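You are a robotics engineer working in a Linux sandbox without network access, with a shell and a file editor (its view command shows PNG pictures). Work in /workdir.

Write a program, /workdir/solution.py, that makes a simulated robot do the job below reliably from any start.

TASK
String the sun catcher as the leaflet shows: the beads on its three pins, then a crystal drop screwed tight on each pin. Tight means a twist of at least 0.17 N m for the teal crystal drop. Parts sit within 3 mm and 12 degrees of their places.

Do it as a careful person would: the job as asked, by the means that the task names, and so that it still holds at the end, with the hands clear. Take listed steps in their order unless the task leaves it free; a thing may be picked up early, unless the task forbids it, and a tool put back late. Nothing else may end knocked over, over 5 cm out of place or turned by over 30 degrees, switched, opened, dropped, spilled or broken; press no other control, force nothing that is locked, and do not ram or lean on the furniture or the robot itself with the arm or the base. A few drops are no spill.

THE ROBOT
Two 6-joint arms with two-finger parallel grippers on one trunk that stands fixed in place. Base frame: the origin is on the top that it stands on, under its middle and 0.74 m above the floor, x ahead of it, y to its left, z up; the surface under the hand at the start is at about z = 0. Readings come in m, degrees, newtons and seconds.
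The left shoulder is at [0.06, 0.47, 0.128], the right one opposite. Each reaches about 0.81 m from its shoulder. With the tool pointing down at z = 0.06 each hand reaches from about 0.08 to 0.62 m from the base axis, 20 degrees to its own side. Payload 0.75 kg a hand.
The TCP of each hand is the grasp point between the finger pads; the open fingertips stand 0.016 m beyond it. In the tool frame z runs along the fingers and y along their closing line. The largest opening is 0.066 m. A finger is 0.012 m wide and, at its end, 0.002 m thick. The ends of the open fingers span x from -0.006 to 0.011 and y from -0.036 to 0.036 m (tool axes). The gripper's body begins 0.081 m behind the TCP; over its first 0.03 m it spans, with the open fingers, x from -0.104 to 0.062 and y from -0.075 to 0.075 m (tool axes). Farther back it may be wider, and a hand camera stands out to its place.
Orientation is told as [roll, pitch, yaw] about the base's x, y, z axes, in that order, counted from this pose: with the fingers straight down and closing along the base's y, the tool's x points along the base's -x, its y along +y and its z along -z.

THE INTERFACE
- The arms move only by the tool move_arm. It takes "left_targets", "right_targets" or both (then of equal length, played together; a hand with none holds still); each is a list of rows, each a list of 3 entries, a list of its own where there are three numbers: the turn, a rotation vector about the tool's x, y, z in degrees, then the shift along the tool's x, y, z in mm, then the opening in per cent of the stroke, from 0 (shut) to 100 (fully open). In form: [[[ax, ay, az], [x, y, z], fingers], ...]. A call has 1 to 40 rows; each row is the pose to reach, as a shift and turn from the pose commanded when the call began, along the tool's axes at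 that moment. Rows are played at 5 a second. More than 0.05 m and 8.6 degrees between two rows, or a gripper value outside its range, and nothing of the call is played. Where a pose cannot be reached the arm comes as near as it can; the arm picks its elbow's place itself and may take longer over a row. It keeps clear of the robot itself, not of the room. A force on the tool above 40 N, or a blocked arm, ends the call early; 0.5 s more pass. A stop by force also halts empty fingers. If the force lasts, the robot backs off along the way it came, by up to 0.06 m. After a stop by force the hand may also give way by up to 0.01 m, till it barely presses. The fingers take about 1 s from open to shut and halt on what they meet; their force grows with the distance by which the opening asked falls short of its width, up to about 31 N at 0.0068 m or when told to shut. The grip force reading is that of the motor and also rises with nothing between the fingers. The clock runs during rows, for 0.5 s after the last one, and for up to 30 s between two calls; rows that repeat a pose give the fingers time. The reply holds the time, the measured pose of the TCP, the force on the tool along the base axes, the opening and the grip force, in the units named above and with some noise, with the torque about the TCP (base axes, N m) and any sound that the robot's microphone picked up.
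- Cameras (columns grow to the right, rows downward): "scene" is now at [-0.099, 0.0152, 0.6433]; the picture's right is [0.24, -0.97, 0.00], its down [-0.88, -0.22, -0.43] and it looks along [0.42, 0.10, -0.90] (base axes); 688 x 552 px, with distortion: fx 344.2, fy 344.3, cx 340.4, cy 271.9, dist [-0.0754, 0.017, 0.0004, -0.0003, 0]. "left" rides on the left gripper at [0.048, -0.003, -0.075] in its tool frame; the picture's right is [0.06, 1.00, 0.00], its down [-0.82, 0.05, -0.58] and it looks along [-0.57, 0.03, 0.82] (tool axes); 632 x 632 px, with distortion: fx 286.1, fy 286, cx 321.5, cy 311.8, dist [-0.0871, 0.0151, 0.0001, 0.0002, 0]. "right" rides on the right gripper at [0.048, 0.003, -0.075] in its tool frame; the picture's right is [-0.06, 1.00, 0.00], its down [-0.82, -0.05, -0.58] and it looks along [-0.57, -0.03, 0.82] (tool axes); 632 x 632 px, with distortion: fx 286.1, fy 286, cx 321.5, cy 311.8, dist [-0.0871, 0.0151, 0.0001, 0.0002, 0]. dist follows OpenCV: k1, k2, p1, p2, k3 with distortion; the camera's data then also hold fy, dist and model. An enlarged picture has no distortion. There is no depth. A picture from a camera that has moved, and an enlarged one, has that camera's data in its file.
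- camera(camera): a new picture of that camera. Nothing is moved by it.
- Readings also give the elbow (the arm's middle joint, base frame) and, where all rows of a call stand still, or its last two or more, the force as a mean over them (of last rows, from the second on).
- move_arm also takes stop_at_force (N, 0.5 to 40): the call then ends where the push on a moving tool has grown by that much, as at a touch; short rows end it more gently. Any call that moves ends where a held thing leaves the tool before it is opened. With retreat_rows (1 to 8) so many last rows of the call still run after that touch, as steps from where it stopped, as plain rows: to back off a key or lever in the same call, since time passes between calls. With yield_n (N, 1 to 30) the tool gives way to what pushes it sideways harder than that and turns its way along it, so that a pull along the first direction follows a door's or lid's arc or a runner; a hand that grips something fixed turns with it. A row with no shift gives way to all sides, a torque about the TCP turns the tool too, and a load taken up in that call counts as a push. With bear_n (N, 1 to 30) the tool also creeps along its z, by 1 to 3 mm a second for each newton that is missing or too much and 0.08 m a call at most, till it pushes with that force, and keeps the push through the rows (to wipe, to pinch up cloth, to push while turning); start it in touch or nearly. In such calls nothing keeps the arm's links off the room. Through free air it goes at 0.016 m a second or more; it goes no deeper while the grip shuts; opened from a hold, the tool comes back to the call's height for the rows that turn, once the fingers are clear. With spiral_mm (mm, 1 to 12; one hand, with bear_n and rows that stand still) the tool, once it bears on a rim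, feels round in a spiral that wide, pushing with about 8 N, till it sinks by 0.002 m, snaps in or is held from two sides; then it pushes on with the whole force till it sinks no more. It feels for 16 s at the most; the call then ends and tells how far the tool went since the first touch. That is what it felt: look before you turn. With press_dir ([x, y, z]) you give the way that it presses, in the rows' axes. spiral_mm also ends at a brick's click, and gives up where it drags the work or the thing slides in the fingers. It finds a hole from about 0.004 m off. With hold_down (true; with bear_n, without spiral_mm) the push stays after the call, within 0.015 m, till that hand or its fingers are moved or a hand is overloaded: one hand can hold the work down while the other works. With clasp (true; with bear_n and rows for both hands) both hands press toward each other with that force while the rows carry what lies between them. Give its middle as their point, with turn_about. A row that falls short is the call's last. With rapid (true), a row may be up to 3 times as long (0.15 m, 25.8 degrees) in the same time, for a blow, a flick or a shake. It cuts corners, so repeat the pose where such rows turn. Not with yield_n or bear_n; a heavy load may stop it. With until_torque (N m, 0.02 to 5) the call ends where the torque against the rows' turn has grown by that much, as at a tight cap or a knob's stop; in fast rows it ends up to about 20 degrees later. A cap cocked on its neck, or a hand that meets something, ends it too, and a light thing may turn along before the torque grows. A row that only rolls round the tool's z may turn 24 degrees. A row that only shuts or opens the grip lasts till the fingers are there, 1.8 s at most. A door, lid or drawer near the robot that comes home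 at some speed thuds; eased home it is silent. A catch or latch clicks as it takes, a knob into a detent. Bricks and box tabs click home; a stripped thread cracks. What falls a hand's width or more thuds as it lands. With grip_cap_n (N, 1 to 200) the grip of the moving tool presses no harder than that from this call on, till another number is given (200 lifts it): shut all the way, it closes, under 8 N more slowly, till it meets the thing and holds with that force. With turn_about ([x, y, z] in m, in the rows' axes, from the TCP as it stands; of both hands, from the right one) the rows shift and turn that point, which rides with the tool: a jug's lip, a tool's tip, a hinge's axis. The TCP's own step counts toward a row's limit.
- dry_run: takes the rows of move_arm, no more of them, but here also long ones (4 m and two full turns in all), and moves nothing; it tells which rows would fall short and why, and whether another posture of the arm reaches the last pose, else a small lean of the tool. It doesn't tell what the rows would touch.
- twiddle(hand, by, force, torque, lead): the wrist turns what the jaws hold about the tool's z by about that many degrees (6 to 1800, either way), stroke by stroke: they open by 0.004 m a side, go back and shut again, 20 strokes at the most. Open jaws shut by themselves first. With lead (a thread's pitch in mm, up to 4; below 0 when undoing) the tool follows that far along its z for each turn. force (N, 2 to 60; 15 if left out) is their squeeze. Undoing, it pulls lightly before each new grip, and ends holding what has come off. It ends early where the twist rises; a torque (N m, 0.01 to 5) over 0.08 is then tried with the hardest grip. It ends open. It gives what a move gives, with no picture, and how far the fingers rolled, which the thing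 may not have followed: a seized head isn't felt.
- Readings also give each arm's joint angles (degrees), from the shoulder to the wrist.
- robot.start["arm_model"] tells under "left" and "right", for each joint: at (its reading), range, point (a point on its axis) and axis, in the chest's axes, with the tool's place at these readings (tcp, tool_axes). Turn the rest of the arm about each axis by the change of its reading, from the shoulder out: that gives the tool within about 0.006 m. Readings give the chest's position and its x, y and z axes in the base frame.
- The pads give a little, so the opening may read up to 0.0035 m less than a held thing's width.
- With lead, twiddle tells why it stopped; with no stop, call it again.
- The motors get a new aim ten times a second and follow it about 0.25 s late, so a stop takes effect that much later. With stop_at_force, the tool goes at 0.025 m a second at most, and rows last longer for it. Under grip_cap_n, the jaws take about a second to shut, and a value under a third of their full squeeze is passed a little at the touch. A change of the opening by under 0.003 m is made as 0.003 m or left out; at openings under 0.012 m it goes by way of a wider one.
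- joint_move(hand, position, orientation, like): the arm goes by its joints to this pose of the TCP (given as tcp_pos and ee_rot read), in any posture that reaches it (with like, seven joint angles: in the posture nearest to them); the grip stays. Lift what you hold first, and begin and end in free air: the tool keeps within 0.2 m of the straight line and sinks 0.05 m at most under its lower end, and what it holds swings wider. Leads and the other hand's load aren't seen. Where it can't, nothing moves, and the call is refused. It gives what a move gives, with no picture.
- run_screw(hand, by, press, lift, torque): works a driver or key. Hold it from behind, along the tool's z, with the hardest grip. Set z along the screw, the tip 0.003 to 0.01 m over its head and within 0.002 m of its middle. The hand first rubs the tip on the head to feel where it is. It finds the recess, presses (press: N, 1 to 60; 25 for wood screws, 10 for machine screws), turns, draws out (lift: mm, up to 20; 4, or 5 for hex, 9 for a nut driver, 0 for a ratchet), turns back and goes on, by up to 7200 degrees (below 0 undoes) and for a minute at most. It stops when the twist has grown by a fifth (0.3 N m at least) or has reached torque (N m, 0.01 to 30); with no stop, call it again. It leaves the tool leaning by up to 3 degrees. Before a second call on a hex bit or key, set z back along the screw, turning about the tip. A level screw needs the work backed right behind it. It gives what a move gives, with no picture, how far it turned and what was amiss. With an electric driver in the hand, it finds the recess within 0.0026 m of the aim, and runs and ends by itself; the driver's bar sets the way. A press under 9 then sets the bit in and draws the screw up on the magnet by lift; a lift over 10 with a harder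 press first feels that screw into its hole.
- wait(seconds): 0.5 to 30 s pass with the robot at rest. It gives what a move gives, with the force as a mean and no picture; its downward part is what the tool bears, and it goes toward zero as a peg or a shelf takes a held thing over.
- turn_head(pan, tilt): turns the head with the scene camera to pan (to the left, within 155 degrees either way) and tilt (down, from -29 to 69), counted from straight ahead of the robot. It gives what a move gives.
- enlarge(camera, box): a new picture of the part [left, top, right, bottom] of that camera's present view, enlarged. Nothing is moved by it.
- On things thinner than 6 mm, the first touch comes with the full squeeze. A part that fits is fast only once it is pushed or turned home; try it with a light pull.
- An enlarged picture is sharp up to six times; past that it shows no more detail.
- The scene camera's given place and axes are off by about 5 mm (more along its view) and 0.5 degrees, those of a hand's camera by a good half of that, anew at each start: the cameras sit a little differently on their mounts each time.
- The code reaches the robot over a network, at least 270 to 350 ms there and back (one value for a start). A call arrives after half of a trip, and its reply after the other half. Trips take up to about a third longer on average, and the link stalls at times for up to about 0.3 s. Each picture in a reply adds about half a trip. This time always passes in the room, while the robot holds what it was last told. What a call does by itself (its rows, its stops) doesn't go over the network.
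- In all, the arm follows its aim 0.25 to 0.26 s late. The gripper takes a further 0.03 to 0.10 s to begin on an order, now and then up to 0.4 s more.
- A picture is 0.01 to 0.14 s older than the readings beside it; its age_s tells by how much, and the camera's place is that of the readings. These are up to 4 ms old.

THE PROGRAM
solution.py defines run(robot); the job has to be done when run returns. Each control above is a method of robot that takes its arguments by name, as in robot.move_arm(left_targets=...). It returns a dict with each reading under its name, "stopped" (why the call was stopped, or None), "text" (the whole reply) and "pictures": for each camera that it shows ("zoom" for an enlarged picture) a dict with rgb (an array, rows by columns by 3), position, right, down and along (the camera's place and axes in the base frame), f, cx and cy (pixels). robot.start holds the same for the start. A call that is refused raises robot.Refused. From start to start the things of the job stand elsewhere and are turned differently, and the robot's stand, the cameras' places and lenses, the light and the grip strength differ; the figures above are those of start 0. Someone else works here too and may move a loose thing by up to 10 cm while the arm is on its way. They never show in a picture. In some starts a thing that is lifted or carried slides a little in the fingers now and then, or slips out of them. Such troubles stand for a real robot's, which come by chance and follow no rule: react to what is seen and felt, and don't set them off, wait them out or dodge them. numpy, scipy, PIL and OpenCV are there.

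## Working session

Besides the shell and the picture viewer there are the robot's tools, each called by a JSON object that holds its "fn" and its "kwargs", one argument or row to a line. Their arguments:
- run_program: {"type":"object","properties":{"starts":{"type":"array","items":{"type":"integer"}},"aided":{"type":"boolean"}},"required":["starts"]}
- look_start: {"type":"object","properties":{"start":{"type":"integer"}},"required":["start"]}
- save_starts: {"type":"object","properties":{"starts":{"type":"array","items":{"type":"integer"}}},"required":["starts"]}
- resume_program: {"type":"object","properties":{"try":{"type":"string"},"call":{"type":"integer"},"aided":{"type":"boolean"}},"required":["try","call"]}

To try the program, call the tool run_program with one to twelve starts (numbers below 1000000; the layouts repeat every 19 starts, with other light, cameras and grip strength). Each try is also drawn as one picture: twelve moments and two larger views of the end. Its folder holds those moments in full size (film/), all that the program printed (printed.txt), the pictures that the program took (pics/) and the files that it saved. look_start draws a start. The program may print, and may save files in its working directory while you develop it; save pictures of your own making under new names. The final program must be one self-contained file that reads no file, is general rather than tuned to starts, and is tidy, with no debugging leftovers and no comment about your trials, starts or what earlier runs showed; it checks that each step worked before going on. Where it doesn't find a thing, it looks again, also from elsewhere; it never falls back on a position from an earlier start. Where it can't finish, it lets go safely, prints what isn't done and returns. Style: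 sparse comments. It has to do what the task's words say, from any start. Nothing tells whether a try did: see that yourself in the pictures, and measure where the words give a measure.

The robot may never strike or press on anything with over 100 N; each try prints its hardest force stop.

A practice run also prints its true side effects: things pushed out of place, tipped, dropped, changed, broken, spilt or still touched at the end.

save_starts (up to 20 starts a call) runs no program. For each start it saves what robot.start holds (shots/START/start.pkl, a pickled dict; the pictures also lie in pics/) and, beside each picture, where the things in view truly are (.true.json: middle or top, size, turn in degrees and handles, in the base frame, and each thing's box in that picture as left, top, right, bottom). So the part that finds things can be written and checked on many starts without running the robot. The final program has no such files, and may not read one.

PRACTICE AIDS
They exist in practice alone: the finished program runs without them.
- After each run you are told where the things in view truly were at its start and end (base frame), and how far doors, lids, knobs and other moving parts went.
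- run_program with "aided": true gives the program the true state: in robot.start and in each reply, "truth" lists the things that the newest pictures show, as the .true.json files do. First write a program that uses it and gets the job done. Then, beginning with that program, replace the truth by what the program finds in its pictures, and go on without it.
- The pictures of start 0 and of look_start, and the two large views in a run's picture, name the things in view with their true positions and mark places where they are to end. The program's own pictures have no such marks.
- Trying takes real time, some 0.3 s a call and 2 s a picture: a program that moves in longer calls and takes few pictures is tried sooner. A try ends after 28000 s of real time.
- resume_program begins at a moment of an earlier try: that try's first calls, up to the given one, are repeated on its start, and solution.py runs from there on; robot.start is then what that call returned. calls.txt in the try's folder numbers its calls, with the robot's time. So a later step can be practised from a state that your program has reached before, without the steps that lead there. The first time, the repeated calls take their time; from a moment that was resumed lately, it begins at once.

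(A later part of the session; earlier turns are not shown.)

```bash
cd /workdir; cat src/d_arm.py src/e_plan.py src/f_room.py
```

```text
# ---------------------------------------------------------------- the arms

class Trouble(Exception):
    """A step did not work out."""


class Arm:
    """One arm with its camera. Joint angles are the motors' readings; tool() is the true pose."""

    STROKE = 66.0
    DOUBT = np.r_[np.array([1, 1, 1, 4, 4, 5]) * DEG, np.full(4, 0.7 * DEG), np.full(3, 3.0), np.full(3, 0.4 * DEG)]
    CHOICES = np.array([[(n >> j) & 1 for j in range(6)] for n in range(1, 64)], bool)

    def __init__(self, robot, side):
        self.robot, self.side = robot, side
        self.sign = 1 if side == "left" else -1
        model, chest = robot.start["arm_model"][side], 1000 * np.array(robot.start["chest position"])
        real = np.ptp(model["range"], axis=1) > 0
        self.home = np.array(model["at"])[real] * DEG
        self.limits = (np.array(model["range"])[real] + [4, -4]) * DEG
        self.limits[2, 0] = 27 * DEG
        self.axes = unit(np.array(model["axis"])[real])
        self.pivots = 1000 * np.array(model["point"])[real] + chest
        self.shoulder = self.pivots[1]
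        self.screws = np.zeros((6, 4, 4))
        self.screws[:, :3, :3] = np.cross(np.eye(3), self.axes[:, None])
        self.screws[:, :3, 3] = np.cross(self.pivots, self.axes)
        self.tcp = frame(squared(np.array(model["tool_axes"]).T), 1000 * np.array(model["tcp"]) + chest)
        self.lens = View(robot.start["pictures"][side])
        self.told_mount = frame((inverse(self.tcp) @ self.lens.told)[:3, :3], [47.55, -2.85 * self.sign, -75.17])
        self.picture_offset = gap(self.lens.told, self.tcp @ self.told_mount)[:3]
        # Joint offsets, joint give under load, and the camera's seat.
        self.errors = np.zeros(16)
        # For each joint: how far its command rests from it, and the half width of its friction band.
        self.drag = np.array([[0, 0.35], [0, 0.5], [0, 0.5], [0, 0.3], [0, 0.22], [0, 0.42]]) * DEG
        self.drag_doubt = np.tile(np.diag([0.6, 0.15]) ** 2, (6, 1, 1)) * DEG ** 2
        self.joints, self.aim, self.opening = self.home, self.home, self.STROKE
        self.note(robot.start)

    def chain(self, joints):
        """The tool's pose, its rates by joint, and the joints' places, for exact joint angles."""
        joints = np.asarray(joints)
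        pose = np.broadcast_to(np.eye(4), joints.shape[:-1] + (4, 4))
        axes, pivots = [], []
        for j, screw in enumerate(self.screws):
            axes.append(pose[..., :3, :3] @ self.axes[j])
            pivots.append(carry(pose, self.pivots[j]))
            a = (joints[..., j] - self.home[j])[..., None, None]
            pose = pose @ (np.eye(4) + np.sin(a) * screw + (1 - np.cos(a)) * screw @ screw)
        pose, axes, pivots = pose @ self.tcp, np.stack(axes, -2), np.stack(pivots, -2)
        rates = np.concatenate([np.cross(axes, pose[..., None, :3, 3] - pivots), axes], -1)
        return pose, np.swapaxes(rates, -1, -2), pivots

    def links(self, joints, errors=None):
        errors = self.errors if errors is None else errors
        true = joints + errors[:6]
        true[..., 1:5] += errors[6:10] * self.chain(joints)[1][..., 2, 1:5] / 400
        return self.chain(true)

    def tool(self, joints=None):
        return self.links(self.joints if joints is None else joints)[0]

    def mount(self, errors=None):
        return nudged(self.told_mount, (self.errors if errors is None else errors)[10:])

    def camera(self, joints, errors=None):
        return self.links(joints, errors)[0] @ self.mount(errors)

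    def converge(self, poses, joints, model):
        for _ in range(30):
            reached, rates, _ = model(joints)
            scale = np.array([1, 1, 1, 200, 200, 200])
            miss, rates = gap(poses, reached) * scale, rates * scale[:, None]
            if np.abs(miss).max() < 1e-3:
                break
            across = np.swapaxes(rates, -1, -2)
            step = np.linalg.solve(across @ rates + 4 * np.eye(6), across @ miss[..., None])[..., 0]
            joints = joints + step / np.maximum(1, np.abs(step).max(-1, keepdims=True) / 0.5)
        return joints, length(miss) < 0.1

    def solve(self, poses, seed=None):
        """Joint angles that truly give these poses, and whether they are in reach."""
        if seed is None:
            wrist = carry(poses, [0, 0, -200]) - self.shoulder
            seed = np.broadcast_to([0, 0, 1.4, 0, 1.4, 0], wrist.shape[:-1] + (6,)).copy()
            seed[..., 0] = np.arctan2(wrist[..., 1], wrist[..., 0]) * self.axes[0, 2]
            plain, rates, _ = self.chain(seed)
            seed[..., 5] = (gap(poses, plain)[..., 3:] * rates[..., 3:, 5]).sum(-1)
        joints, found = self.converge(poses, seed, self.links)
        joints = (joints + np.pi) % (2 * np.pi) - np.pi
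        inside = ((joints > self.limits[:, 0]) & (joints < self.limits[:, 1])).all(-1)
        return joints, found & inside & (joints[..., 4] > 12 * DEG)

    def note(self, reply):
        rotation = Rotation.from_euler("xyz", reply[self.side + "_ee_rot"], degrees=True).as_matrix()
        pose = frame(rotation @ DOWNWARD, 1000 * np.array(reply[self.side + "_tcp_pos"]))
        seed = np.delete(reply[self.side + "_joint angles"], 2) * DEG
        self.joints = self.converge(pose, seed, self.chain)[0]
        self.width = 1000 * reply[self.side + "_width"]
        self.force = np.array(reply[self.side + "_ft_force"])
        self.time, self.text = reply["time_s"], reply["text"]  #D

    def look(self, centre=None, radius=None):
        """A picture of the hand's camera, enlarged round a ball in its frame if one is given."""
        view = take_picture(self.robot, self.side, self.lens, centre, radius)
        pose = shifted(view.told, -self.picture_offset) @ inverse(self.told_mount)
        self.joints = view.joints = self.converge(pose, self.joints, self.chain)[0]
        return view

    def rows(self, aims, opening):
        steps = gap(self.chain(aims)[0], self.chain(aims[:1])[0])
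        steps = steps.reshape(-1, 2, 3) @ self.chain(aims[0])[0][:3, :3]
        return [[(spin / DEG).tolist(), shift.tolist(), 100 * opening / self.STROKE] for shift, spin in steps[1:]]

    def command(self, aims, **options):
        aims = np.vstack([self.aim, aims])
        poses = self.chain(aims)[0]
        steps = gap(poses[1:], poses[:-1])
        parts = np.maximum(length(steps[:, :3]) / 45, length(steps[:, 3:]) / (8.2 * DEG)).astype(int) + 1
        aims = np.vstack([aims[0]] + [np.linspace(a, b, n + 1)[1:] for a, b, n in zip(aims, aims[1:], parts)])
        for first in range(0, len(aims) - 1, 40):
            some = aims[first:first + 41]
            reply = self.robot.move_arm(**{self.side + "_targets": self.rows(some, self.opening)}, **options)
            self.aim = some[-1]
            self.note(reply)
            if reply["stopped"] or "short" in reply["text"] or "out of reach" in reply["text"]:
                self.forget_aim()
                raise Trouble(f"the {self.side} arm was stopped: {reply['stopped'] or 'out of reach'}")

    def forget_aim(self):
        self.aim = self.joints + self.drag[:, 0]
        self.drag_doubt[:, 0, 0] += (0.5 * DEG) ** 2

    def play(self, path, free=True):
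        """Goes through these joint angles, each led by its friction. In free air it learns that friction."""
        path, before = np.atleast_2d(path), self.joints
        steps = np.diff(np.vstack([before, path]), axis=0)
        way = np.clip(steps / (0.03 * DEG), -1, 1)
        aims = path + self.drag[:, 0] + way * self.drag[:, 1]
        self.command(np.vstack([aims, aims[-1], path[-1] + self.drag[:, 0]]))
        far = length((path[-1] - before) * [0.5, 1, 1, 0.5, 0.5, 0.1])
        self.drag_doubt += np.diag([0.012 * far + 0.03 * DEG, 0.003 * far + 0.005 * DEG]) ** 2
        if free:
            effect = np.stack([np.ones(6), way[-1]], 1)
            noise = 0.08 * DEG + 0.04 * np.minimum(np.abs(steps[-1]), 3 * DEG)
            shared = (self.drag_doubt @ effect[..., None])[..., 0]
            gain = shared / ((shared * effect).sum(1) + noise ** 2)[:, None]
            self.drag += gain * np.clip(path[-1] - self.joints, -1.5 * DEG, 1.5 * DEG)[:, None]
            self.drag[:, 1] = np.clip(self.drag[:, 1], 0.05 * DEG, 1.5 * DEG)
            self.drag_doubt -= gain[..., None] * shared[:, None]

    def line(self, start, goal, stride=30):
        """Joint angles along a straight way between two postures; None if it leaves the reach."""
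        ends = self.tool(np.array([start, goal]))[:, :3, 3]
        turning = np.abs(goal - start).max()
        count = int(max(length(ends[1] - ends[0]) / stride, turning / (7 * DEG))) + 1
        share = np.linspace(0, 1, count + 1)[1:, None]
        seeds = start + share * (goal - start)
        path, found = self.solve(frame(self.tool(seeds)[:, :3, :3], ends[0] + share * (ends[1] - ends[0])), seeds)
        return path if found.all() else None

    def go(self, pose, stride=15, free=True):
        goal, found = self.solve(pose, self.joints)
        path = self.line(self.joints, goal, stride) if found else None
        if path is None:
            raise Trouble(f"a pose is out of the {self.side} arm's reach")
        self.play(path, free)

    def settle(self, pose, point, sideways, height, tries=7):
        """Brings a point of the tool to where pose puts it, by the joints that add the least scatter."""
        weights = 1 / np.array([sideways, sideways, height, 2.5 * DEG, 2.5 * DEG, 5 * DEG])
        spot = frame(None, point)
        for attempt in range(tries + 1):
            tool, rates, _ = self.links(self.joints)
            miss = gap(pose @ spot, tool @ spot) * weights
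            if length(miss[:2]) < 1 and abs(miss[2]) < 1 and length(miss[3:]) < 1:
                return True
            if attempt == tries:
                return False
            rates[:3] += np.cross(rates[3:].T, tool[:3, :3] @ point).T
            rates = rates * weights[:, None] * self.CHOICES[:, None]
            steps = np.linalg.pinv(rates) @ miss
            left = miss - (rates @ steps[..., None])[..., 0]
            cost = (left ** 2).sum(1) + (rates ** 2).sum((1, 2)) * (0.1 * DEG) ** 2 + 0.01 * self.CHOICES.sum(1)
            self.play(self.joints + steps[cost.argmin()])

    def grip(self, opening):
        self.opening = float(np.clip(opening, 0, self.STROKE))
        self.command([self.aim] * 2)


def take_picture(robot, camera, lens, centre=None, radius=None):
    if centre is None:
        return View(robot.camera(camera=camera)["pictures"][camera])
    corners = lens.project(centre + radius * unit(block([-1, -1, -1], [1, 1, 1]) * [1, 1, 0.3]))
    size = np.clip(1.35 * np.ptp(corners, axis=0).max() / lens.size[1], 1 / 6, 1) * lens.size
    low = np.clip(corners.mean(0) - size / 2, 0, lens.size - size)
    box = [int(n) for n in np.r_[low, low + size]]
    return View(robot.enlarge(camera=camera, box=box)["pictures"]["zoom"])

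# ---------------------------------------------------------------- finding things on the table

# Name: hue (degrees), the hue's leeway, least saturation, greatest saturation, lightness range.
COLOURS = {"red": (8, 24, 0.4, 9, -2, 0.3), "orange": (-58, 16, 0.62, 9, -1.2, 0.3),
           "gold": (-77, 13, 0.22, 0.95, -1.2, 0.6), "green": (-153, 16, 0.55, 9, -2, 0.2),
           "teal": (172, 16, 0.18, 0.8, -0.5, 0.5), "blue": (120, 16, 0.4, 9, -2, 0.3),
           "purple": (72, 25, 0.35, 9, -2, 0.3), "white": (0, 180, 0, 0.12, 0.11, 2),
           "black": (0, 180, 0, 0.25, -4, -0.7), "plate": (-155, 25, 0.14, 0.55, -1.6, -0.4)}


class Flat:
    """A picture laid flat on the table, with colours relative to the bare top."""

    CELL, CORNER, SHAPE, HEIGHT = 1.25, np.array([-90.0, -700.0]), (620, 1040), 8.0

    def __init__(self, view, camera):
        self.eye = camera[:3, 3]
        seen = carry(inverse(camera), self.place(np.stack(np.indices(self.SHAPE), -1)))
        pixels = view.project(seen)
        self.shown = view.shows(pixels) & (seen[..., 2] > 0.5 * length(seen))
        rgb = cv2.GaussianBlur(sample(view.rgb, pixels), (0, 0), 0.8)
        grey = self.shown & (rgb.min(2) > 75) & (rgb.min(2) > 0.7 * rgb.max(2))
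        usual = np.median(rgb[grey], axis=0) if grey.any() else np.full(3, 150)
        top = cv2.medianBlur(np.where(grey[..., None], rgb, usual).astype(np.uint8), 61)
        self.brightness = np.log(rgb.mean(2, dtype=np.float32) + 8)
        logs = np.log((rgb + np.float32(8)) / (top + np.float32(8)))
        self.light = logs.mean(2)
        self.colour = (logs[..., 0] - logs[..., 1]) + 1j * (logs[..., 2] - logs[..., 1])

    def place(self, cells):
        flat = self.CORNER + self.CELL * np.asarray(cells)
        return np.concatenate([flat, np.full_like(flat[..., :1], self.HEIGHT)], -1)

    def patches(self, name):
        hue, leeway, pale, rich, dark, bright = COLOURS[name]
        strength = np.abs(self.colour)
        mask = (self.shown & (strength >= pale) & (strength < rich) & (self.light > dark) & (self.light < bright)
                & ((self.colour * np.exp(-1j * hue * DEG)).real >= strength * np.cos(leeway * DEG)))
        mask = cv2.morphologyEx(mask.astype(np.uint8), cv2.MORPH_CLOSE, np.ones((4, 4)))
        for outline in cv2.findContours(mask, cv2.RETR_EXTERNAL, cv2.CHAIN_APPROX_SIMPLE)[0]:
            hull = cv2.convexHull(outline)[:, 0, ::-1]
            yield np.ascontiguousarray(hull), cv2.contourArea(outline) * self.CELL ** 2

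    def spots(self, screens):
        """The small things in view as (colour, place), leaving out what the screens cover."""
        found = []
        for name in ("teal", "red", "orange", "green", "blue", "purple", "gold", "white", "black"):
            for hull, area in self.patches(name):
                if area < 35:
                    continue
                moments = cv2.moments(hull)
                place = self.place([moments["m10"] / moments["m00"], moments["m01"] / moments["m00"]])
                stretch = length(self.eye - place) / self.eye[2]
                narrow, wide = np.sort(cv2.minAreaRect(hull)[1]) * self.CELL
                if not (moments["m00"] * self.CELL ** 2 > 75 * stretch and 8 < narrow < 32 and wide < 38 * stretch):
                    continue
                if any(length(place - other) < (27 if (kind, name) == ("teal", "gold") else 14) for kind, other in found):
                    continue
                if not any(screen.hides(self.eye, place[None])[0] for screen in screens):
                    found.append((name, place))
        return found

    def plates(self):
        """Poses of the dark green slabs that could be the stand's plate, the nearest to the eye first."""
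        found = []
        for hull, area in self.patches("plate"):
            centre, size, spin = cv2.minAreaRect(hull)
            narrow, wide = np.sort(size) * self.CELL
            if area > 2500 and 135 < wide < 200 and 50 < narrow < 110:
                yaw = (spin + (90 if size[0] > size[1] else 0) + 90) % 180 - 90
                found.append(frame(turn(UP * yaw * DEG), self.place(centre) * [1, 1, 0]))
        return sorted(found, key=lambda pose: length(pose[:3, 3] - self.eye))

    def sheets(self, beyond):
        """The two ends of the foot of each standing leaflet: a long, straight step from top to paper."""
        feet = []
        cells = np.stack(np.indices((self.SHAPE[0] // 2, self.SHAPE[1] // 2)), -1) * 2.0
        evidence = []
        for slope in np.linspace(-0.36, 0.36, 49):
            sheared = cells + slope * (cells[..., 1:] - self.SHAPE[1] / 2) * [1, 0]
            bright = sample(self.brightness, sheared[..., ::-1])
            shown = sample(self.shown.astype(np.float32), sheared[..., ::-1]) > 0.9
            paper, top = np.roll(bright, -1, 0), np.maximum(np.roll(bright, 1, 0), np.roll(bright, 5, 0))
            good = shown & (self.place(sheared)[..., 0] > beyond) & (sheared[..., 0] < self.SHAPE[0] - 4)
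            good &= np.minimum(paper, top) > np.median(bright[shown]) - 0.7
            evidence.append((sheared, np.where(good, np.clip(3 * (paper - top) - 0.17, -0.17, 0.1), -0.05)))
        for _ in range(2):
            best = (4.0, None)
            for sheared, step in evidence:
                total = np.cumsum(step, 1)
                gain = total - np.minimum.accumulate(total, 1)
                row, last = np.unravel_index(gain.argmax(), gain.shape)
                if gain[row, last] > best[0]:
                    best = gain[row, last], sheared[row, [total[row, :last].argmin(), last]]
            if best[1] is None:
                break
            ends = self.place(best[1])
            feet.append(ends + (ends - self.eye) * self.HEIGHT / (self.eye[2] - self.HEIGHT))
            for _, step in evidence:
                step[:, max(int(best[1][0, 1] / 2) - 10, 0):int(best[1][1, 1] / 2) + 10] = -1
        return feet

# ---------------------------------------------------------------- keeping clear

def balls_along(start, end, radius, spacing):
    points = np.linspace(start, end, int(length(np.subtract(end, start)) / spacing) + 2)
    return np.c_[points, np.full(len(points), radius)]


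class Thing:
    """Something loose on the table. Its pose is known once a hand has had a close look."""

    def __init__(self, name, place, pose=None):
        self.name, self.place, self.pose = name, place, pose
        self.doubts = 0


class Room:
    """The stand, the loose things and all else that the hands keep clear of."""

    SHEET_RISE = (140, 265)

    def __init__(self):
        self.stand, self.feet, self.things = None, [], []
        self.strung = [[], [], []]

    def seat(self, pin, kind, below=None):
        """Where a part ends up on a pin, in the stand's frame."""
        below = self.strung[pin] if below is None else below
        return frame(None, [*TIPS[pin, :2], BAR_TOP + sum(2 * other.half for other in below) + kind.half])

    def seated(self):
        return [(kind, self.seat(pin, kind, string[:n])) for pin, string in enumerate(self.strung)
                for n, kind in enumerate(string)]

    def sheet(self, foot, margin=0):
        along = unit(foot[1] - foot[0])
        ends = foot + np.outer([-margin, margin], along)
        return np.vstack([ends, ends + self.SHEET_RISE[0] * np.cross(along, UP) + self.SHEET_RISE[1] * UP])

    def screens(self):
        """Bodies whose colours are not to be taken for loose things."""
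        bodies = [np.vstack([self.sheet(foot, 8) + [x, 0, 0] for x in (-4, 20)]) for foot in self.feet]
        bodies += [lathe([(58, 0), (30, 170)], 12), block([-200, -32, 100], [10, 32, 170]),
                   np.vstack([ring(32, 170, 8), ring(32, 480, 8) - [170, 0, 0]])]
        bodies += [lathe([(104, 0), (104, 20), (65, 150)], 12) + [60, y, 0] for y in (-470, 470)]
        fixtures = [block([-37, -82, 0], [37, 82, 13]), block([-18, -73, 0], [18, 73, 45])]
        fixtures += [carry(seat, kind.points * 1.3) for kind, seat in self.seated()]
        return [Solid(points) for points in bodies + [carry(self.stand, points) for points in fixtures]]

    def balls(self, spared=None, pin=None):
        """Obstacles as rows of x, y, z and radius, without a thing or a pin that is to be touched."""
        balls = [balls_along([0, 0, 0], [0, 0, 140], 38, 20), balls_along([0, 0, 140], [-170, 0, 480], 38, 25),
                 np.c_[ring(42, 0, 12), np.full(12, 20)]]
        for y in (-470, 470):
            balls += [balls_along([60, y, 30], [60, y, 130], 72, 25),
                      np.c_[ring(88, 6, 36) + [60, y, 0], np.full(36, 16)]]
        for foot in self.feet:
            a, b, c, d = self.sheet(foot)
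            balls += [balls_along(a + t * (c - a), b + t * (d - b), 13, 26) for t in np.linspace(0, 1, 12)]
        if self.stand is not None:
            own = [balls_along([x, -74, 6], [x, 74, 6], 8, 10) for x in (-29, 29)]
            own += [balls_along([-29, y, 6], [29, y, 6], 8, 10) for y in (-74, 74)]
            own += [balls_along([x, -61, 31], [x, 61, 31], 12, 12) for x in (-8, 8)]
            own += [balls_along(tip * [1, 1, 0], tip, 4, 5) for n, tip in enumerate(TIPS) if n != pin]
            own += [[[*seat[:3, 3], kind.bulk + 1]] for kind, seat in self.seated()
                    if pin is None or seat[1, 3] != TIPS[pin, 1]]
            own = np.vstack(own)
            balls.append(np.c_[carry(self.stand, own[:, :3]), own[:, 3]])
        balls += [[[*thing.place, 22 if thing.name == "teal" else 13]] for thing in self.things if thing is not spared]
        return np.vstack(balls)


def clearance(arm, joints, opening, balls, load=None):
    """For each posture, the gap that hand, forearm and load (a ball in the tool's frame) keep."""
    tool, _, pivots = arm.links(joints)
    near = length(balls[:, :3] - tool[:, None, :3, 3]).min(0) < 480
    balls = balls[near]
    local = carry(inverse(tool), balls[:, :3]).astype(np.float32)
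    beside = local.copy()
    beside[..., 1] = np.abs(local[..., 1]) - opening / 2
    gaps = (beside @ FINGER_PLANES[:, :3].T + FINGER_PLANES[:, 3]).max(-1)
    for low, high in HAND_BOXES.astype(np.float32):
        gaps = np.minimum(gaps, length(np.maximum(np.maximum(low - local, local - high), 0)))
    forearm, offsets = (pivots[:, 4] - pivots[:, 2])[:, None], balls[:, :3] - pivots[:, None, 2]
    share = np.clip((offsets * forearm).sum(-1) / (forearm ** 2).sum(-1), 0, 1)
    gaps = np.minimum(gaps, length(offsets - share[..., None] * forearm) - 40)
    if load is not None:
        gaps = np.minimum(gaps, length(local - load[:3]) - load[3])
    corners = np.vstack([block(low, high) for low, high in HAND_BOXES])
    return np.minimum((gaps - balls[:, 3]).min(1), carry(tool, corners)[..., 2].min(1) - 5)


def find_way(arm, goal, balls, load=None):
    """Joint angles that lead to the goal clear of everything, or None."""
    ends = np.array([arm.joints, goal])
    poses = arm.tool(ends)
    at_ends = clearance(arm, ends, arm.opening, balls, load)

    def lifted(end, height):
        place = poses[end, :3, 3]
        inward = unit((arm.shoulder - place) * [1, 1, 0])
        tries = shifted(poses[end], np.outer([0, 25, 50, 80, 120], inward) + UP * max(height - place[2], 0))
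        joints, found = arm.solve(tries, np.tile(ends[end], (5, 1)))
        return joints[found][:1]

    def hub(place):
        joints, found = arm.solve(frame(pointing_down(np.arange(12) * 30 * DEG), np.multiply(place, [1, arm.sign, 1])))
        return joints[found][np.argsort(np.abs(joints[found, 5] - ends[:, 5].mean()))[:1]]

    routes = [[]] + [[lifted(0, z), lifted(1, z)] for z in (110, 160, 215, 250)]
    routes += [[lifted(0, z), hub([x, y, z]), lifted(1, z)]
               for z in (130, 220) for x, y in ((170, 230), (170, 90), (260, 300))]
    best = (-np.inf, None)
    for route in routes:
        stops = np.vstack([ends[0], *route, ends[1]])
        legs = [arm.line(a, b, 12) for a, b in zip(stops, stops[1:]) if np.abs(a - b).max() > 1e-4]
        if not legs or any(leg is None for leg in legs):
            continue
        path = np.vstack(legs)
        tools = arm.tool(path)
        away = length(tools[:, None, :3, 3] - poses[:, :3, 3])
        wanted = np.minimum(12, (at_ends - 2 + 0.2 * away).min(1))
        spare = (clearance(arm, path, arm.opening, balls, load) - wanted).min()
        spare = min(spare, (tools[:, 2, 3] - np.minimum(60, poses[:, 2, 3].min() - 2)).min())
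        if spare > best[0]:
            best = spare, np.vstack([arm.line(a, b) for a, b in zip(stops, stops[1:]) if np.abs(a - b).max() > 1e-4])
        if spare >= 0:
            break
    return best[1] if best[0] > -6 else None
```

```bash
cd /workdir; cat src/g_sight.py src/h_job.py
```

```text
# ---------------------------------------------------------------- close looks and calibration

def finger_covers(arm):
    back = inverse(arm.mount())
    return [(Solid((FINGER + [0, arm.width / 2, 0]) * [1, side, 1]), back, 0.7) for side in (-1, 1)]


def stand_covers(room, pose):
    covers = [(clamp, pose, 1.0) for clamp in CLAMPS]
    return covers + [(solid, pose @ seat, 1.5) for kind, seat in room.seated() for solid in kind.solids]


def fit_stand(view, room, pose, shift, tilt, covers=()):
    """Fits the stand, expected at pose in the camera's frame within shift (mm) and tilt."""
    weights = np.diag(1 / np.repeat([shift, tilt], 3) ** 2)
    reach = 2 * shift * view.focal[0] / pose[2, 3] + 3
    steps = np.arange(-2, 3) * 0.8 * tilt if tilt > 0.6 * DEG else np.array([-1, 0, 1]) * tilt
    start, starts = pose, []
    for axis in (2, 1, 0, 2, 1):
        covered = [*covers, *stand_covers(room, start)]
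        tries = [slide(view, STAND, start @ frame(turn(step * np.eye(3)[axis])), reach, shift / pose[2, 3], covers=covered)
                 for step in steps * (0.5 if len(starts) > 2 * len(steps) else 1)]
        starts += tries
        start = max(tries, key=lambda entry: entry[1])[0]
        reach = min(reach, 10)
    covered = [*covers, *stand_covers(room, start)]
    fits = [Fit(view, STAND, start, weights, pose, (4, 3, 2, 1.5), covers=covered)
            for start, _ in sorted(starts, key=lambda entry: -entry[1])[:10:2]]
    fit = max(fits, key=lambda fit: fit.merit)
    return fit if fit.share > 0.55 and fit.count > 80 else None


def fit_part(view, kind, poses, shift, tilt, covers=()):
    """The best fit of a part from among these starting poses in the camera's frame."""
    starts = []
    for pose in poses:
        reach = shift * view.focal[0] / pose[2, 3]
        start, score = slide(view, kind.solids, pose, reach, min(shift / pose[2, 3], 0.04), covers=covers)
        starts.append((score, start, pose))
    fits = []
    for _, start, pose in sorted(starts, key=lambda entry: -entry[0])[:4]:
        spin = np.pi / kind.facets if kind.facets else 1e-3
        doubt = block_diag(shift ** 2 * np.eye(3), spread(spin, tilt, pose[:3, 2]))
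        fits.append(Fit(view, kind.solids, start, np.linalg.inv(doubt), pose, (8, 6, 4, 3, 2, 1.5), covers=covers))
    return max(fits, key=lambda fit: fit.merit)


def spun(kind, pose):
    """The pose at some turns about the hole, enough to meet a faceted part's."""
    angles = np.arange(3) * 2 * np.pi / (3 * kind.facets) if kind.facets else [0]
    return [pose @ frame(turn(UP * a)) for a in angles]


class Calibration:
    """Works out the arms' and cameras' errors and the stand's place from all that was seen."""

    def __init__(self, arms, room):
        self.arms, self.room = arms, room
        self.head_errors, self.head = np.zeros(6), None
        self.stands = {arm: [] for arm in arms}
        self.heights = {arm: [] for arm in arms}
        self.seats = {arm: None for arm in arms}

    @staticmethod
    def weighed(fit):
        doubt = 4 * np.linalg.inv(fit.information) + np.diag(np.repeat([0.6, 0.15 * DEG], 3) ** 2)
        return fit.pose, np.linalg.cholesky(np.linalg.inv(doubt)).T

    def head_camera(self, told, errors=None):
        errors = self.head_errors if errors is None else errors
        return told @ frame(turn(errors[3:]), errors[:3])

    def misfits(self, values):
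        stand = frame(turn(UP * values[2]), [*values[:2], 0])
        misfits = [values[3:9] / np.r_[5, 5, 9, np.full(3, 0.6 * DEG)]]
        if self.head is not None:
            told, pose, weights = self.head
            misfits.append(weights @ gap(pose, inverse(self.head_camera(told, values[3:9])) @ stand))
        for arm, errors in zip(self.arms, values[9:].reshape(2, -1)):
            misfits.append(errors / Arm.DOUBT)
            if self.stands[arm]:
                joints, poses, weights = map(np.array, zip(*self.stands[arm]))
                misfits.append((weights @ gap(poses, inverse(arm.camera(joints, errors)) @ stand)[..., None]).ravel())
            if self.heights[arm]:
                joints, poses, heights = map(np.array, zip(*self.heights[arm]))
                misfits.append(((arm.camera(joints, errors) @ poses)[:, 2, 3] - heights) / 1.5)
            if self.seats[arm] is not None:
                place, seat = self.seats[arm]
                misfits.append((carry(arm.mount(errors), seat) - place) / 0.2)
        return np.concatenate(misfits)

    def update(self):
        stand = self.room.stand
        values = np.r_[stand[:2, 3], turn_of(stand[:3, :3])[2], self.head_errors, *(arm.errors for arm in self.arms)]
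        scale = np.r_[5, 5, DEG, np.repeat([5, DEG], 3), Arm.DOUBT, Arm.DOUBT]
        values = least_squares(self.misfits, values, x_scale=scale, loss="soft_l1", f_scale=2.5, ftol=1e-4).x
        self.room.stand = frame(turn(UP * values[2]), [*values[:2], 0])
        self.head_errors = values[3:9]
        for arm, errors in zip(self.arms, values[9:].reshape(2, -1)):
            arm.errors = errors

# ---------------------------------------------------------------- the job

def grid(*axes):
    return [axis.ravel() for axis in np.meshgrid(*axes)]


def grip_poses(kind, centre, rotations, opening):
    """Tool poses with the part's middle between the fingertips, and which of them stay off the table."""
    ends = np.vstack([(FINGER[:4] + [-1, opening / 2, 0]) * [1, side, 1] for side in (-1, 1)])
    lowest = centre[2] + (rotations[:, 2] @ ends.T).min(1)
    depth = np.maximum(8 if kind is DROP else 10.5, (2 - lowest) / -rotations[:, 2, 2])
    grip = np.c_[np.ones_like(depth), 0 * depth, depth]
    return frame(rotations, centre - (rotations @ grip[..., None])[..., 0]), depth < 14.5


def tilt_of(pose):
    return angle(pose[:3, 2], UP)


def upright_tools(held, yaws):
    """Tool orientations that bring the held part's hole upright."""
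    return turn(np.outer(yaws, UP)) @ swing(DOWNWARD @ held[:3, 2], UP) @ DOWNWARD


class Job:
    LOOK_HEIGHT = 36.0

    def __init__(self, robot):
        self.robot, self.room = robot, Room()
        self.left, self.right = self.arms = Arm(robot, "left"), Arm(robot, "right")
        self.calibration = Calibration(self.arms, self.room)
        self.head_lens = View(robot.start["pictures"]["scene"])
        self.parked = set()

    # -- getting about

    def park(self, arm):
        if arm not in self.parked:
            goal, _ = arm.solve(frame(DOWNWARD, [250, 480 * arm.sign, 230]))
            self.follow(arm, goal, self.room.balls())
            self.parked.add(arm)

    def follow(self, arm, goal, balls, load=None):
        path = find_way(arm, goal, balls, load)
        if path is None:
            raise Trouble(f"the {arm.side} arm has no clear way")
        arm.play(path)

    def travel(self, arm, goal, load=None):
        self.park(self.right if arm is self.left else self.left)
        self.parked.discard(arm)
        self.follow(arm, goal, self.room.balls(), load)

    def rate(self, arm, poses, opening, balls, load=None):
        """Joint angles for the poses, and a cost that is infinite where one is out of reach or not clear."""
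        joints, found = arm.solve(poses)
        cost = np.full(len(poses), np.inf)
        for some in np.array_split(np.flatnonzero(found), found.sum() // 200 + 1):
            if len(some):
                spare = clearance(arm, joints[some], opening, balls, load)
                cost[some] = np.where(spare > 0, (np.maximum(12 - spare, 0) / 6) ** 2, np.inf)
        return joints, cost + np.maximum(np.abs(joints[:, 5]) - 150 * DEG, 0) / (10 * DEG)

    # -- looking

    def survey(self):
        """Maps the table from the head's camera."""
        for arm in self.arms:
            self.park(arm)
        view = take_picture(self.robot, "scene", self.head_lens)
        self.overview = view
        if self.room.stand is None:
            self.find_stand(view)
        self.read_overview()

    def read_overview(self):
        flat = Flat(self.overview, self.calibration.head_camera(self.overview.told))
        self.room.feet = flat.sheets(self.room.stand[0, 3] + 50)
        self.room.things = [Thing(name, place) for name, place in flat.spots(self.room.screens())
                            if -20 < place[0] < 590 and -480 < place[1] < 560]
        log("map", self.room.stand[:2, 3], [f[:, :2].ravel() for f in self.room.feet], [(t.name, *t.place[:2].astype(int).tolist()) for t in self.room.things])  #D

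    def find_stand(self, overview):
        for guess in Flat(overview, overview.told).plates():
            guess = shifted(guess, 0.04 * (overview.told[:3, 3] - guess[:3, 3]) * [0.3, 0.3, 0])
            view = take_picture(self.robot, "scene", self.head_lens, carry(inverse(overview.told) @ guess, 60 * UP), 110)
            fit = fit_stand(view, self.room, inverse(view.told) @ guess, 10, 1.5 * DEG)
            show("head", view, fit, STAND, inverse(view.told) @ guess)  #D
            if fit:
                self.room.stand = guess
                self.calibration.head = (view.told, *Calibration.weighed(fit))
                self.calibration.update()
                return
        raise Trouble("the stand is not in sight")

    def sight_stand(self, arm, shift, tilt, covers=()):
        """The stand's pose as the arm sees it now; the look also goes into the calibration."""
        view = arm.look(carry(inverse(arm.camera(arm.joints)) @ self.room.stand, 70 * UP), 90 + 2 * shift)
        guess = inverse(arm.camera(view.joints)) @ self.room.stand
        fit = fit_stand(view, self.room, guess, shift, tilt, [*covers, *finger_covers(arm)])
        show("stand", view, fit, STAND, guess)  #D
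        if not fit:
            return None
        self.calibration.stands[arm].append((view.joints, *Calibration.weighed(fit)))
        self.calibration.update()
        return arm.camera(view.joints) @ fit.pose

    def glimpse_stand(self, arm):
        """A rough first calibration from the outline of the stand's plate."""
        view = arm.look()
        camera = arm.camera(view.joints)
        plates = [pose for pose in Flat(view, camera).plates() if length((pose - self.room.stand)[:3, 3]) < 90]
        if plates:
            pose = inverse(camera) @ plates[0]
            doubt = block_diag(spread(40, 4, pose[:3, 3]), spread(1.5 * DEG, 20 * DEG, pose[:3, 2]))
            self.calibration.stands[arm] = [(view.joints, pose, np.linalg.cholesky(np.linalg.inv(doubt)).T)]
            self.calibration.update()
        return bool(plates)

    def calibrate(self, arm):
        """Looks at the stand from postures as unlike as may be."""
        yaw, lean, cant, away = grid(np.arange(12) * 30 * DEG, np.array([-20, 0, 25]) * DEG,
                                     np.array([-25, 0, 25]) * DEG, [185, 260])
        rotations = pointing_down(yaw, lean, cant)
        poses = frame(rotations, carry(self.room.stand, 50 * UP) - rotations[:, :, 2] * away[:, None])
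        joints, cost = self.rate(arm, poses, arm.opening, self.room.balls() + [0, 0, 0, 12])
        joints = joints[cost < 1][np.argsort((away / 100 + np.abs(lean) + np.abs(cant) + np.abs(joints[:, 5]) / 5)[cost < 1])]
        visited, seen = [], 0
        while seen < (6 if arm is self.left else 4) and len(visited) < min(12, len(joints)):
            apart = [length((joints - other) * [1, 1, 1, 1, 1, 0.4]) for other in visited]
            visited.append(joints[np.min(apart, axis=0).argmax() if apart else 0])
            self.travel(arm, visited[-1])
            if seen or self.glimpse_stand(arm):
                seen += self.sight_stand(arm, *((6, 2 * DEG) if seen < 3 else (3, 0.8 * DEG))) is not None
                if seen == 1:
                    del self.calibration.stands[arm][:-1]
            log("cal", arm.side, seen, arm.errors[:10] / DEG, arm.errors[10:13], arm.errors[13:] / DEG, self.room.stand[:2, 3])  #D
        if seen < 3:
            raise Trouble(f"the {arm.side} hand's camera does not make out the stand")

    def sight_part(self, arm, kind, guesses, shift, tilt, covers=()):
        """Fits a part in an enlarged picture. The guesses are poses in the camera's frame."""
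        view = arm.look(guesses[0][:3, 3], kind.bulk + shift)
        fit = fit_part(view, kind, guesses, shift, tilt, [*covers, *finger_covers(arm)])
        show(kind.name, view, fit, kind.solids, guesses[0])  #D
        return view, fit

    def inspect(self, arm, thing):
        """Finds a thing again under the hand and measures how it lies. False if it is not there."""
        kind, view = KINDS[thing.name], arm.look()
        camera = arm.camera(view.joints)
        spots = Flat(view, camera).spots(self.room.screens())
        places = sorted((place for name, place in spots if name == thing.name), key=lambda place: length(place - thing.place))
        log("inspect", thing.name, thing.place, places[:1])  #D
        if not places or length(places[0] - thing.place) > 25:
            self.room.things.remove(thing)
            return False
        standing = thing.pose is not None and tilt_of(thing.pose) < 12 * DEG or thing.pose is None and kind is not DROP
        height = kind.half if standing else kind.width / 2
        centre = places[0] + (camera[:3, 3] - places[0]) * (height - places[0][2]) / (camera[2, 3] - places[0][2])
        if thing.pose is not None:
            guesses = spun(kind, frame(thing.pose[:3, :3], centre))
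        elif standing:
            guesses = spun(kind, frame(None, centre))
        else:
            lying = turn(np.outer(np.arange(24) * 15 * DEG, UP)) @ turn([0, np.pi / 2, 0]) @ turn(UP * np.pi / 8)
            guesses = frame(lying, centre - 3 * lying[:, :, 2])
        view, fit = self.sight_part(arm, kind, [inverse(camera) @ pose for pose in guesses], 5, (3 if standing else 8) * DEG)
        if fit.share < 0.5:
            raise Trouble(f"a {thing.name} part is not made out")
        self.calibration.heights[arm].append((view.joints, fit.pose, height))
        self.calibration.update()
        thing.pose = arm.camera(view.joints) @ fit.pose
        thing.place = thing.pose[:3, 3]
        log(" at", thing.place, "tilt", tilt_of(thing.pose) / DEG)  #D
        return True

    def sight_held(self, arm, kind, held):
        """The held part's pose in the tool's frame."""
        guess = inverse(arm.mount()) @ held
        view, fit = self.sight_part(arm, kind, spun(kind, guess), 4, 6 * DEG)
        if fit.share < 0.5:
            raise Trouble(f"the {kind.name} part is not made out in the hand")
        held = arm.mount() @ fit.pose
        log(" held", held[:3, 3], np.degrees(held[:2, 2]), "width", arm.width)  #D
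        return held

    # -- picking up and putting down

    def grasps(self, arm, thing, pose, rotations):
        """Grasp poses for a part lying at pose, the postures to look at it from, and their costs."""
        kind = KINDS[thing.name]
        opening, balls = kind.width + 16, self.room.balls(thing)
        poses, clear = grip_poses(kind, pose[:3, 3], rotations, opening)
        _, cost = self.rate(arm, poses, opening, balls)
        looks, more = self.rate(arm, shifted(poses, self.LOOK_HEIGHT * UP), opening, balls)
        turning = np.abs(looks[:, 5] - arm.joints[5]) / (120 * DEG)
        return poses, looks, np.where(clear, cost + more / 2 + turning, np.inf)

    def plain_grasps(self, arm, thing, pose):
        kind = KINDS[thing.name]
        heading = np.arctan2(pose[1, 0], pose[0, 0]) + (np.pi / kind.facets if kind.facets else 0)
        count = kind.facets or 24
        yaw, lean = grid(heading + np.arange(count) * 2 * np.pi / count, np.array([-24, -12, 0, 12, 24, 36]) * DEG)
        poses, looks, cost = self.grasps(arm, thing, pose, pointing_down(yaw, lean))
        return poses, looks, cost + np.abs(lean) / (10 * DEG) + (lean < 0)

    def take(self, arm, thing, pose):
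        kind = KINDS[thing.name]
        point = carry(inverse(pose), thing.place)
        arm.go(shifted(pose, 5 * UP))
        ok = arm.settle(shifted(pose, 4 * UP), point, 1.2, 2.5, 4)
        ok = arm.settle(pose, point, 1.2, 0.8, 4)
        held = inverse(arm.tool()) @ thing.pose
        log(" take", ok, held[:3, 3], "t", arm.time)  #D
        arm.grip(0)
        self.room.things.remove(thing)
        held[1, 3] = 0
        log(" width", arm.width, arm.tool()[:3, 3] - pose[:3, 3])  #D
        arm.go(shifted(pose, self.LOOK_HEIGHT * UP))
        if abs(arm.width - kind.width + 1) > 4:
            raise Trouble(f"the {kind.name} part is not in the hand")
        return self.sight_held(arm, kind, held)

    def fetch(self, kind):
        arm = self.left
        things = [thing for thing in self.room.things if thing.name == kind.name]
        thing = min(things, key=lambda thing: length(thing.place - arm.shoulder))
        arm.opening = kind.width + 16
        fresh = False
        for _ in range(4):
            pose = frame(None, thing.place) if thing.pose is None else thing.pose
            poses, looks, cost = self.plain_grasps(arm, thing, pose)
            best = cost.argmin()
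            log("plan", kind.name, cost[best], looks[best] / DEG)  #D
            off = gap(arm.tool(looks[best]), arm.tool())
            if fresh and length(off[:3]) < 12 and length(off[3:]) < 25 * DEG:
                return self.take(arm, thing, poses[best])
            self.travel(arm, looks[best])
            fresh = self.inspect(arm, thing)

    # -- stringing

    def over_pin(self, kind, held, rotation, tip, height):
        return frame(rotation, tip + height * UP - rotation @ carry(held, -kind.half * UP))

    def string(self, pin, kind, held):
        arm, tip = self.left, carry(self.room.stand, TIPS[pin])
        yaws = np.arange(-18, 18) * 10 * DEG
        rotations = upright_tools(held, yaws)
        balls = self.room.balls(pin=pin)
        joints, cost = self.rate(arm, self.over_pin(kind, held, rotations, tip, 16), arm.width, balls)
        cost += self.rate(arm, self.over_pin(kind, held, rotations, tip, -22), kind.width + 12, balls)[1]
        cost += np.abs(yaws - np.array([-55, -65, 65])[pin] * DEG) / (30 * DEG)
        yaw = yaws[cost.argmin()]
        log("string", pin, yaw / DEG, cost.min())  #D
        self.travel(arm, joints[cost.argmin()], np.r_[held[:3, 3], kind.bulk])
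        for height in (8, 3):
            held = self.sight_held(arm, kind, held)
            stand = self.sight_stand(arm, 2, 0.5 * DEG, [(solid, inverse(arm.mount()) @ held, 1) for solid in kind.solids])
            tip, mouth = carry(stand, TIPS[pin]), carry(held, -kind.half * UP)
            log(" tip", tip, tip - carry(self.room.stand, TIPS[pin]), "mouth off", carry(arm.tool(), mouth) - tip)  #D
            rotation = upright_tools(held, [yaw])[0]
            ok = arm.settle(self.over_pin(kind, held, rotation, tip, height), mouth, 0.5, 1.5)
            log(" settled", ok, carry(arm.tool(), mouth) - tip, "t", arm.time, arm.force)  #D
        lever = arm.links(arm.joints)[1][2, 1]
        drop = (carry(arm.tool(), mouth) - tip)[2] + 7
        arm.play(arm.joints + np.outer(np.linspace(0, 1, 5)[1:], np.eye(6)[1]) * -drop / lever, free=False)
        log(" stroke", carry(arm.tool(), mouth) - tip, arm.force)  #D
        held = self.sight_held(arm, kind, held)
        log(" now", carry(arm.tool() @ held, -kind.half * UP) - tip)  #D
        seat = carry(stand, self.room.seat(pin, kind)[:3, 3])
        depth = min(50 if pin == 0 else 22, tip[2] - seat[2] + kind.half - 3)
        arm.go(self.over_pin(kind, held, rotation, tip, -depth), 6, free=False)
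        log(" low", carry(arm.tool(), mouth) - tip, arm.force)  #D
        held = self.sight_held(arm, kind, held)
        arm.grip(kind.width + 12)
        log(arm.text.split("\n")[-3:])  #D
        arm.go(self.over_pin(kind, held, rotation, tip, 16))
        view, fit = self.sight_part(arm, kind, spun(kind, inverse(arm.camera(arm.joints)) @ frame(None, seat)), 3, 4 * DEG)
        log(" seat", (arm.camera(view.joints) @ fit.pose)[:3, 3] - seat)  #D
        self.room.strung[pin].append(kind)
```

```bash
cd /workdir; cat dev/lib.py dev/fits.py dev/debug.py dev/build.sh dev/exp4.py; cat dev/shape0.py
```

```text
import glob,sys,json,pickle
sys.path.insert(0,'/workdir/dev')
def _load(g,upto='z'):
    for f in sorted(glob.glob('/workdir/src/*.py')):
        if f.split('/')[-1][0]<=upto: exec(compile(open(f).read(),f,'exec'),g)
_load(globals())
np.set_printoptions(suppress=True,linewidth=200,precision=2)
from mont import mont
def lv(path):
    p=json.load(open(path.replace('.png','.json'))); p['rgb']=cv2.imread(path)[:,:,::-1].copy(); return View(p)
def drawfit(view,fit=None,solids=None,pose=None,s=1,**hidden):
    im=cv2.resize(view.rgb[:,:,::-1],None,fx=s,fy=s,interpolation=cv2.INTER_CUBIC).copy()
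    def dot(p,c): cv2.circle(im,(int(((p[0]+.5)*s-.5)*16),int(((p[1]+.5)*s-.5)*16)),12,c,-1,cv2.LINE_AA,4)
    if solids is not None:
        for p in edge_points(view,solids,pose,4,**hidden)[1]: dot(p,(255,0,255))
    if fit is not None and hasattr(fit,'edges'):
        P,_,_,good,_=fit.edges
        for p,g in zip(view.project(carry(fit.pose,P)),good): dot(p,(0,255,0) if g else (0,0,255))
    return im
def rundir(n): return glob.glob(f'/workdir/runs/{int(n):03d}_*')[0]
def runfits(n):
    d=rundir(n); L=pickle.load(open(d+'/log.pkl','rb')); F=[f for f in sorted(glob.glob(d+'/pics/*.png'),key=lambda f:int(f.split('/')[-1].split('_')[0])) if '/000_' not in f]
    for f in L['fits']: f['file']=F[f['pic']-1]
    return L
class _R: pass
def arms(start):
    r=_R(); r.start=pickle.load(open(f'/workdir/shots/{start}/start.pkl','rb')); return Arm(r,'left'),Arm(r,'right')
import sys,cv2; sys.path.insert(0,'/workdir/dev')
from mont import mont
import glob
d=glob.glob(f'/workdir/runs/{int(sys.argv[1]):03d}_*')[0]; ns=[]
for a in sys.argv[2:]:
    ns+=list(range(int(a.split('-')[0]),int(a.split('-')[-1])+1))
s=400 if len(ns)>4 else 560
mont([cv2.resize(cv2.imread(f'{d}/fit{n:03d}.jpg'),(s,s),interpolation=cv2.INTER_AREA) for n in ns],min(4,len(ns)) if len(ns)!=4 else 2,'/workdir/view/a.png')

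import pickle,time as _time
np.set_printoptions(suppress=True,linewidth=250,precision=1)
_N=[0]; _FITS=[]
def log(*a): print(*[round(float(x),2) if isinstance(x,(float,np.floating)) else x for x in a])
def show(tag,view,fit,solids,guess):
    _N[0]+=1; im=view.rgb[:,:,::-1].copy()
    def dot(p,c): cv2.circle(im,(int(p[0]*16),int(p[1]*16)),14,c,-1,cv2.LINE_AA,4)
    if fit is not None and hasattr(fit,'edges'):
        P,_,_,good,_=fit.edges
        for p,g in list(zip(view.project(carry(fit.pose,P)),good))[::2]: dot(p,(0,255,0) if g else (0,0,255))
        g=gap(fit.pose,guess); txt='%d %s sh %.2f rim %.2f m %.2f n %d'%(_N[0],tag,fit.share,fit.rim_share,fit.merit,fit.count); print('  #',txt,g[:3],g[3:]/DEG)
    else:
        for p in edge_points(view,solids,guess,8)[1]: dot(p,(255,0,255))
        txt='%d %s none'%(_N[0],tag); print('  #',txt)
    cv2.putText(im,txt,(4,24),0,0.8,(0,255,255),2); cv2.imwrite('fit%03d.jpg'%_N[0],im)
    _FITS.append(dict(n=_N[0],tag=tag,pic=_NP[0],guess=guess,pose=None if fit is None else fit.pose,joints=getattr(view,'joints',None),widths=[a.width for a in _JOB[0].arms],errors=[a.errors.copy() for a in _JOB[0].arms],strung=[[k.name for k in s] for s in _JOB[0].room.strung]))
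_NP=[0]; _tp=take_picture
def take_picture(*a,**k):
    _NP[0]+=1; return _tp(*a,**k)
_JOB=[None]; _ji=Job.__init__
def _init(s,robot): _JOB[0]=s; _ji(s,robot)
Job.__init__=_init
_run=run
def run(robot):
    try: _run(robot)
    except Exception:
        import traceback; print(traceback.format_exc()[-1500:])
    j=_JOB[0]; pickle.dump(dict(fits=_FITS,stand=j.room.stand,errors=[a.errors for a in j.arms],head=j.calibration.head_errors),open('log.pkl','wb')); print(' '*2500)
#!/bin/bash
# build.sh [experiment.py] : debug build;  build.sh final : clean build
cd /workdir
if [ "$1" = final ]; then cat src/*.py | grep -v '#D$' > solution.py; else (cat src/*.py; [ -n "$1" ] && cat "$1"; cat dev/debug.py) > solution.py; fi
python3 -m py_compile solution.py; wc -l solution.py

def run(robot):
    job=Job(robot)
    robot.turn_head(pan=5,tilt=60)
    job.survey()
    job.calibrate(job.left); job.read_overview()
    a=job.left
    for w in (66,40):
        a.grip(w); v=a.look(carry(inverse(a.mount()),[0,0,12]),w/2+3); show('finger',v,None,[],np.eye(4)) if 0 else None
    for kind in (GOLD,RED,WHITE,ORANGE):
        job.string(0,kind,job.fetch(kind))
from lib import *
import kin0, logs
S=pickle.load(open('shots/1/start.pkl','rb')); K=kin0.Kin(S,'left'); y=pickle.load(open('dev/y_left.pkl','rb'))
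def truecam(p,v):
    r=p['read']; q=K.ik(np.array(r['left_tcp_pos']),kin0.rpy(*r['left_ee_rot']),np.radians(np.array(r['left_joint angles'])[kin0.IDX]))
    p0,R0=K.fk(q); p1,R1=K.fk(q+y[:6])
    return frame(R1@turn(y[9:12])@R0.T@v.told[:3,:3],1000*(p1+R1@(R0.T@(v.told[:3,3]/1000-p0)+y[6:9])))
def refine(make,par,data,free,prior=0.05,iters=4,W=None,win=(3,2,1.5)):
    """data: list of dict(view,pose,W,hidden). Joint fit of shape parameters."""
    par=dict(par)
    for it in range(iters):
        sol=make(par); H=np.eye(len(free))*prior; g=np.zeros(len(free)); mis=[]
        alt=[make({**par,k:par[k]+0.02}) for k in free]
        for d in data:
            f=Fit(d['view'],sol,d['pose'],d['W'],prior=d.get('prior'),windows=win,**d.get('hidden',{})); d['pose']=f.pose; d['fit']=f
            if f.share==0: continue
            P,pix,n,good,m=f.edges; ok=np.abs(m)<2.5; w=ok/(1+(m/0.8)**2)*np.where(good,1,0.4)
            A=np.concatenate([s.ends for s in sol]); a=A[:,0]; e=A[:,1]-a
            t=np.clip(((P[:,None]-a)*e).sum(2)/(e*e).sum(1),0,1); k=np.linalg.norm(a+t[...,None]*e-P[:,None],axis=2).argmin(1); t=t[np.arange(len(P)),k]
            J=pixel_rates(d['view'],f.pose,P,n); B=[]
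            from scipy.spatial import cKDTree
            for s2 in alt:
                V0=np.concatenate([s.allp if hasattr(s,'allp') else s.points for s in sol]); V1=np.concatenate([s.allp if hasattr(s,'allp') else s.points for s in s2]); tr=cKDTree(V0); D=(V1-V0)/0.02
                dP=D[tr.query(A[k,0])[1]]*(1-t[:,None])+D[tr.query(A[k,1])[1]]*t[:,None]
                B.append((J[:,:3]*(dP@f.pose[:3,:3].T)).sum(1))
            B=np.array(B).T; Hp=J.T@(J*w[:,None])/2+d['W']; X=J.T@(B*w[:,None])/2
            pr=d.get('prior'); gp=J.T@(w*m)/2-(d['W']@gap(f.pose,pr) if pr is not None else 0)
            H+=B.T@(B*w[:,None])/2-X.T@np.linalg.solve(Hp,X); g+=B.T@(w*m)/2-X.T@np.linalg.solve(Hp,gp); mis.append(m[good])
        st=np.linalg.solve(H,g)
        for k,x in zip(free,st): par[k]+=x
    print({k:round(float(v),2) for k,v in par.items()},'sd',np.sqrt(np.diag(np.linalg.inv(H))),'rms %.2f'%np.concatenate(mis).std(),'share',np.array([d['fit'].share for d in data]))
    return par
```

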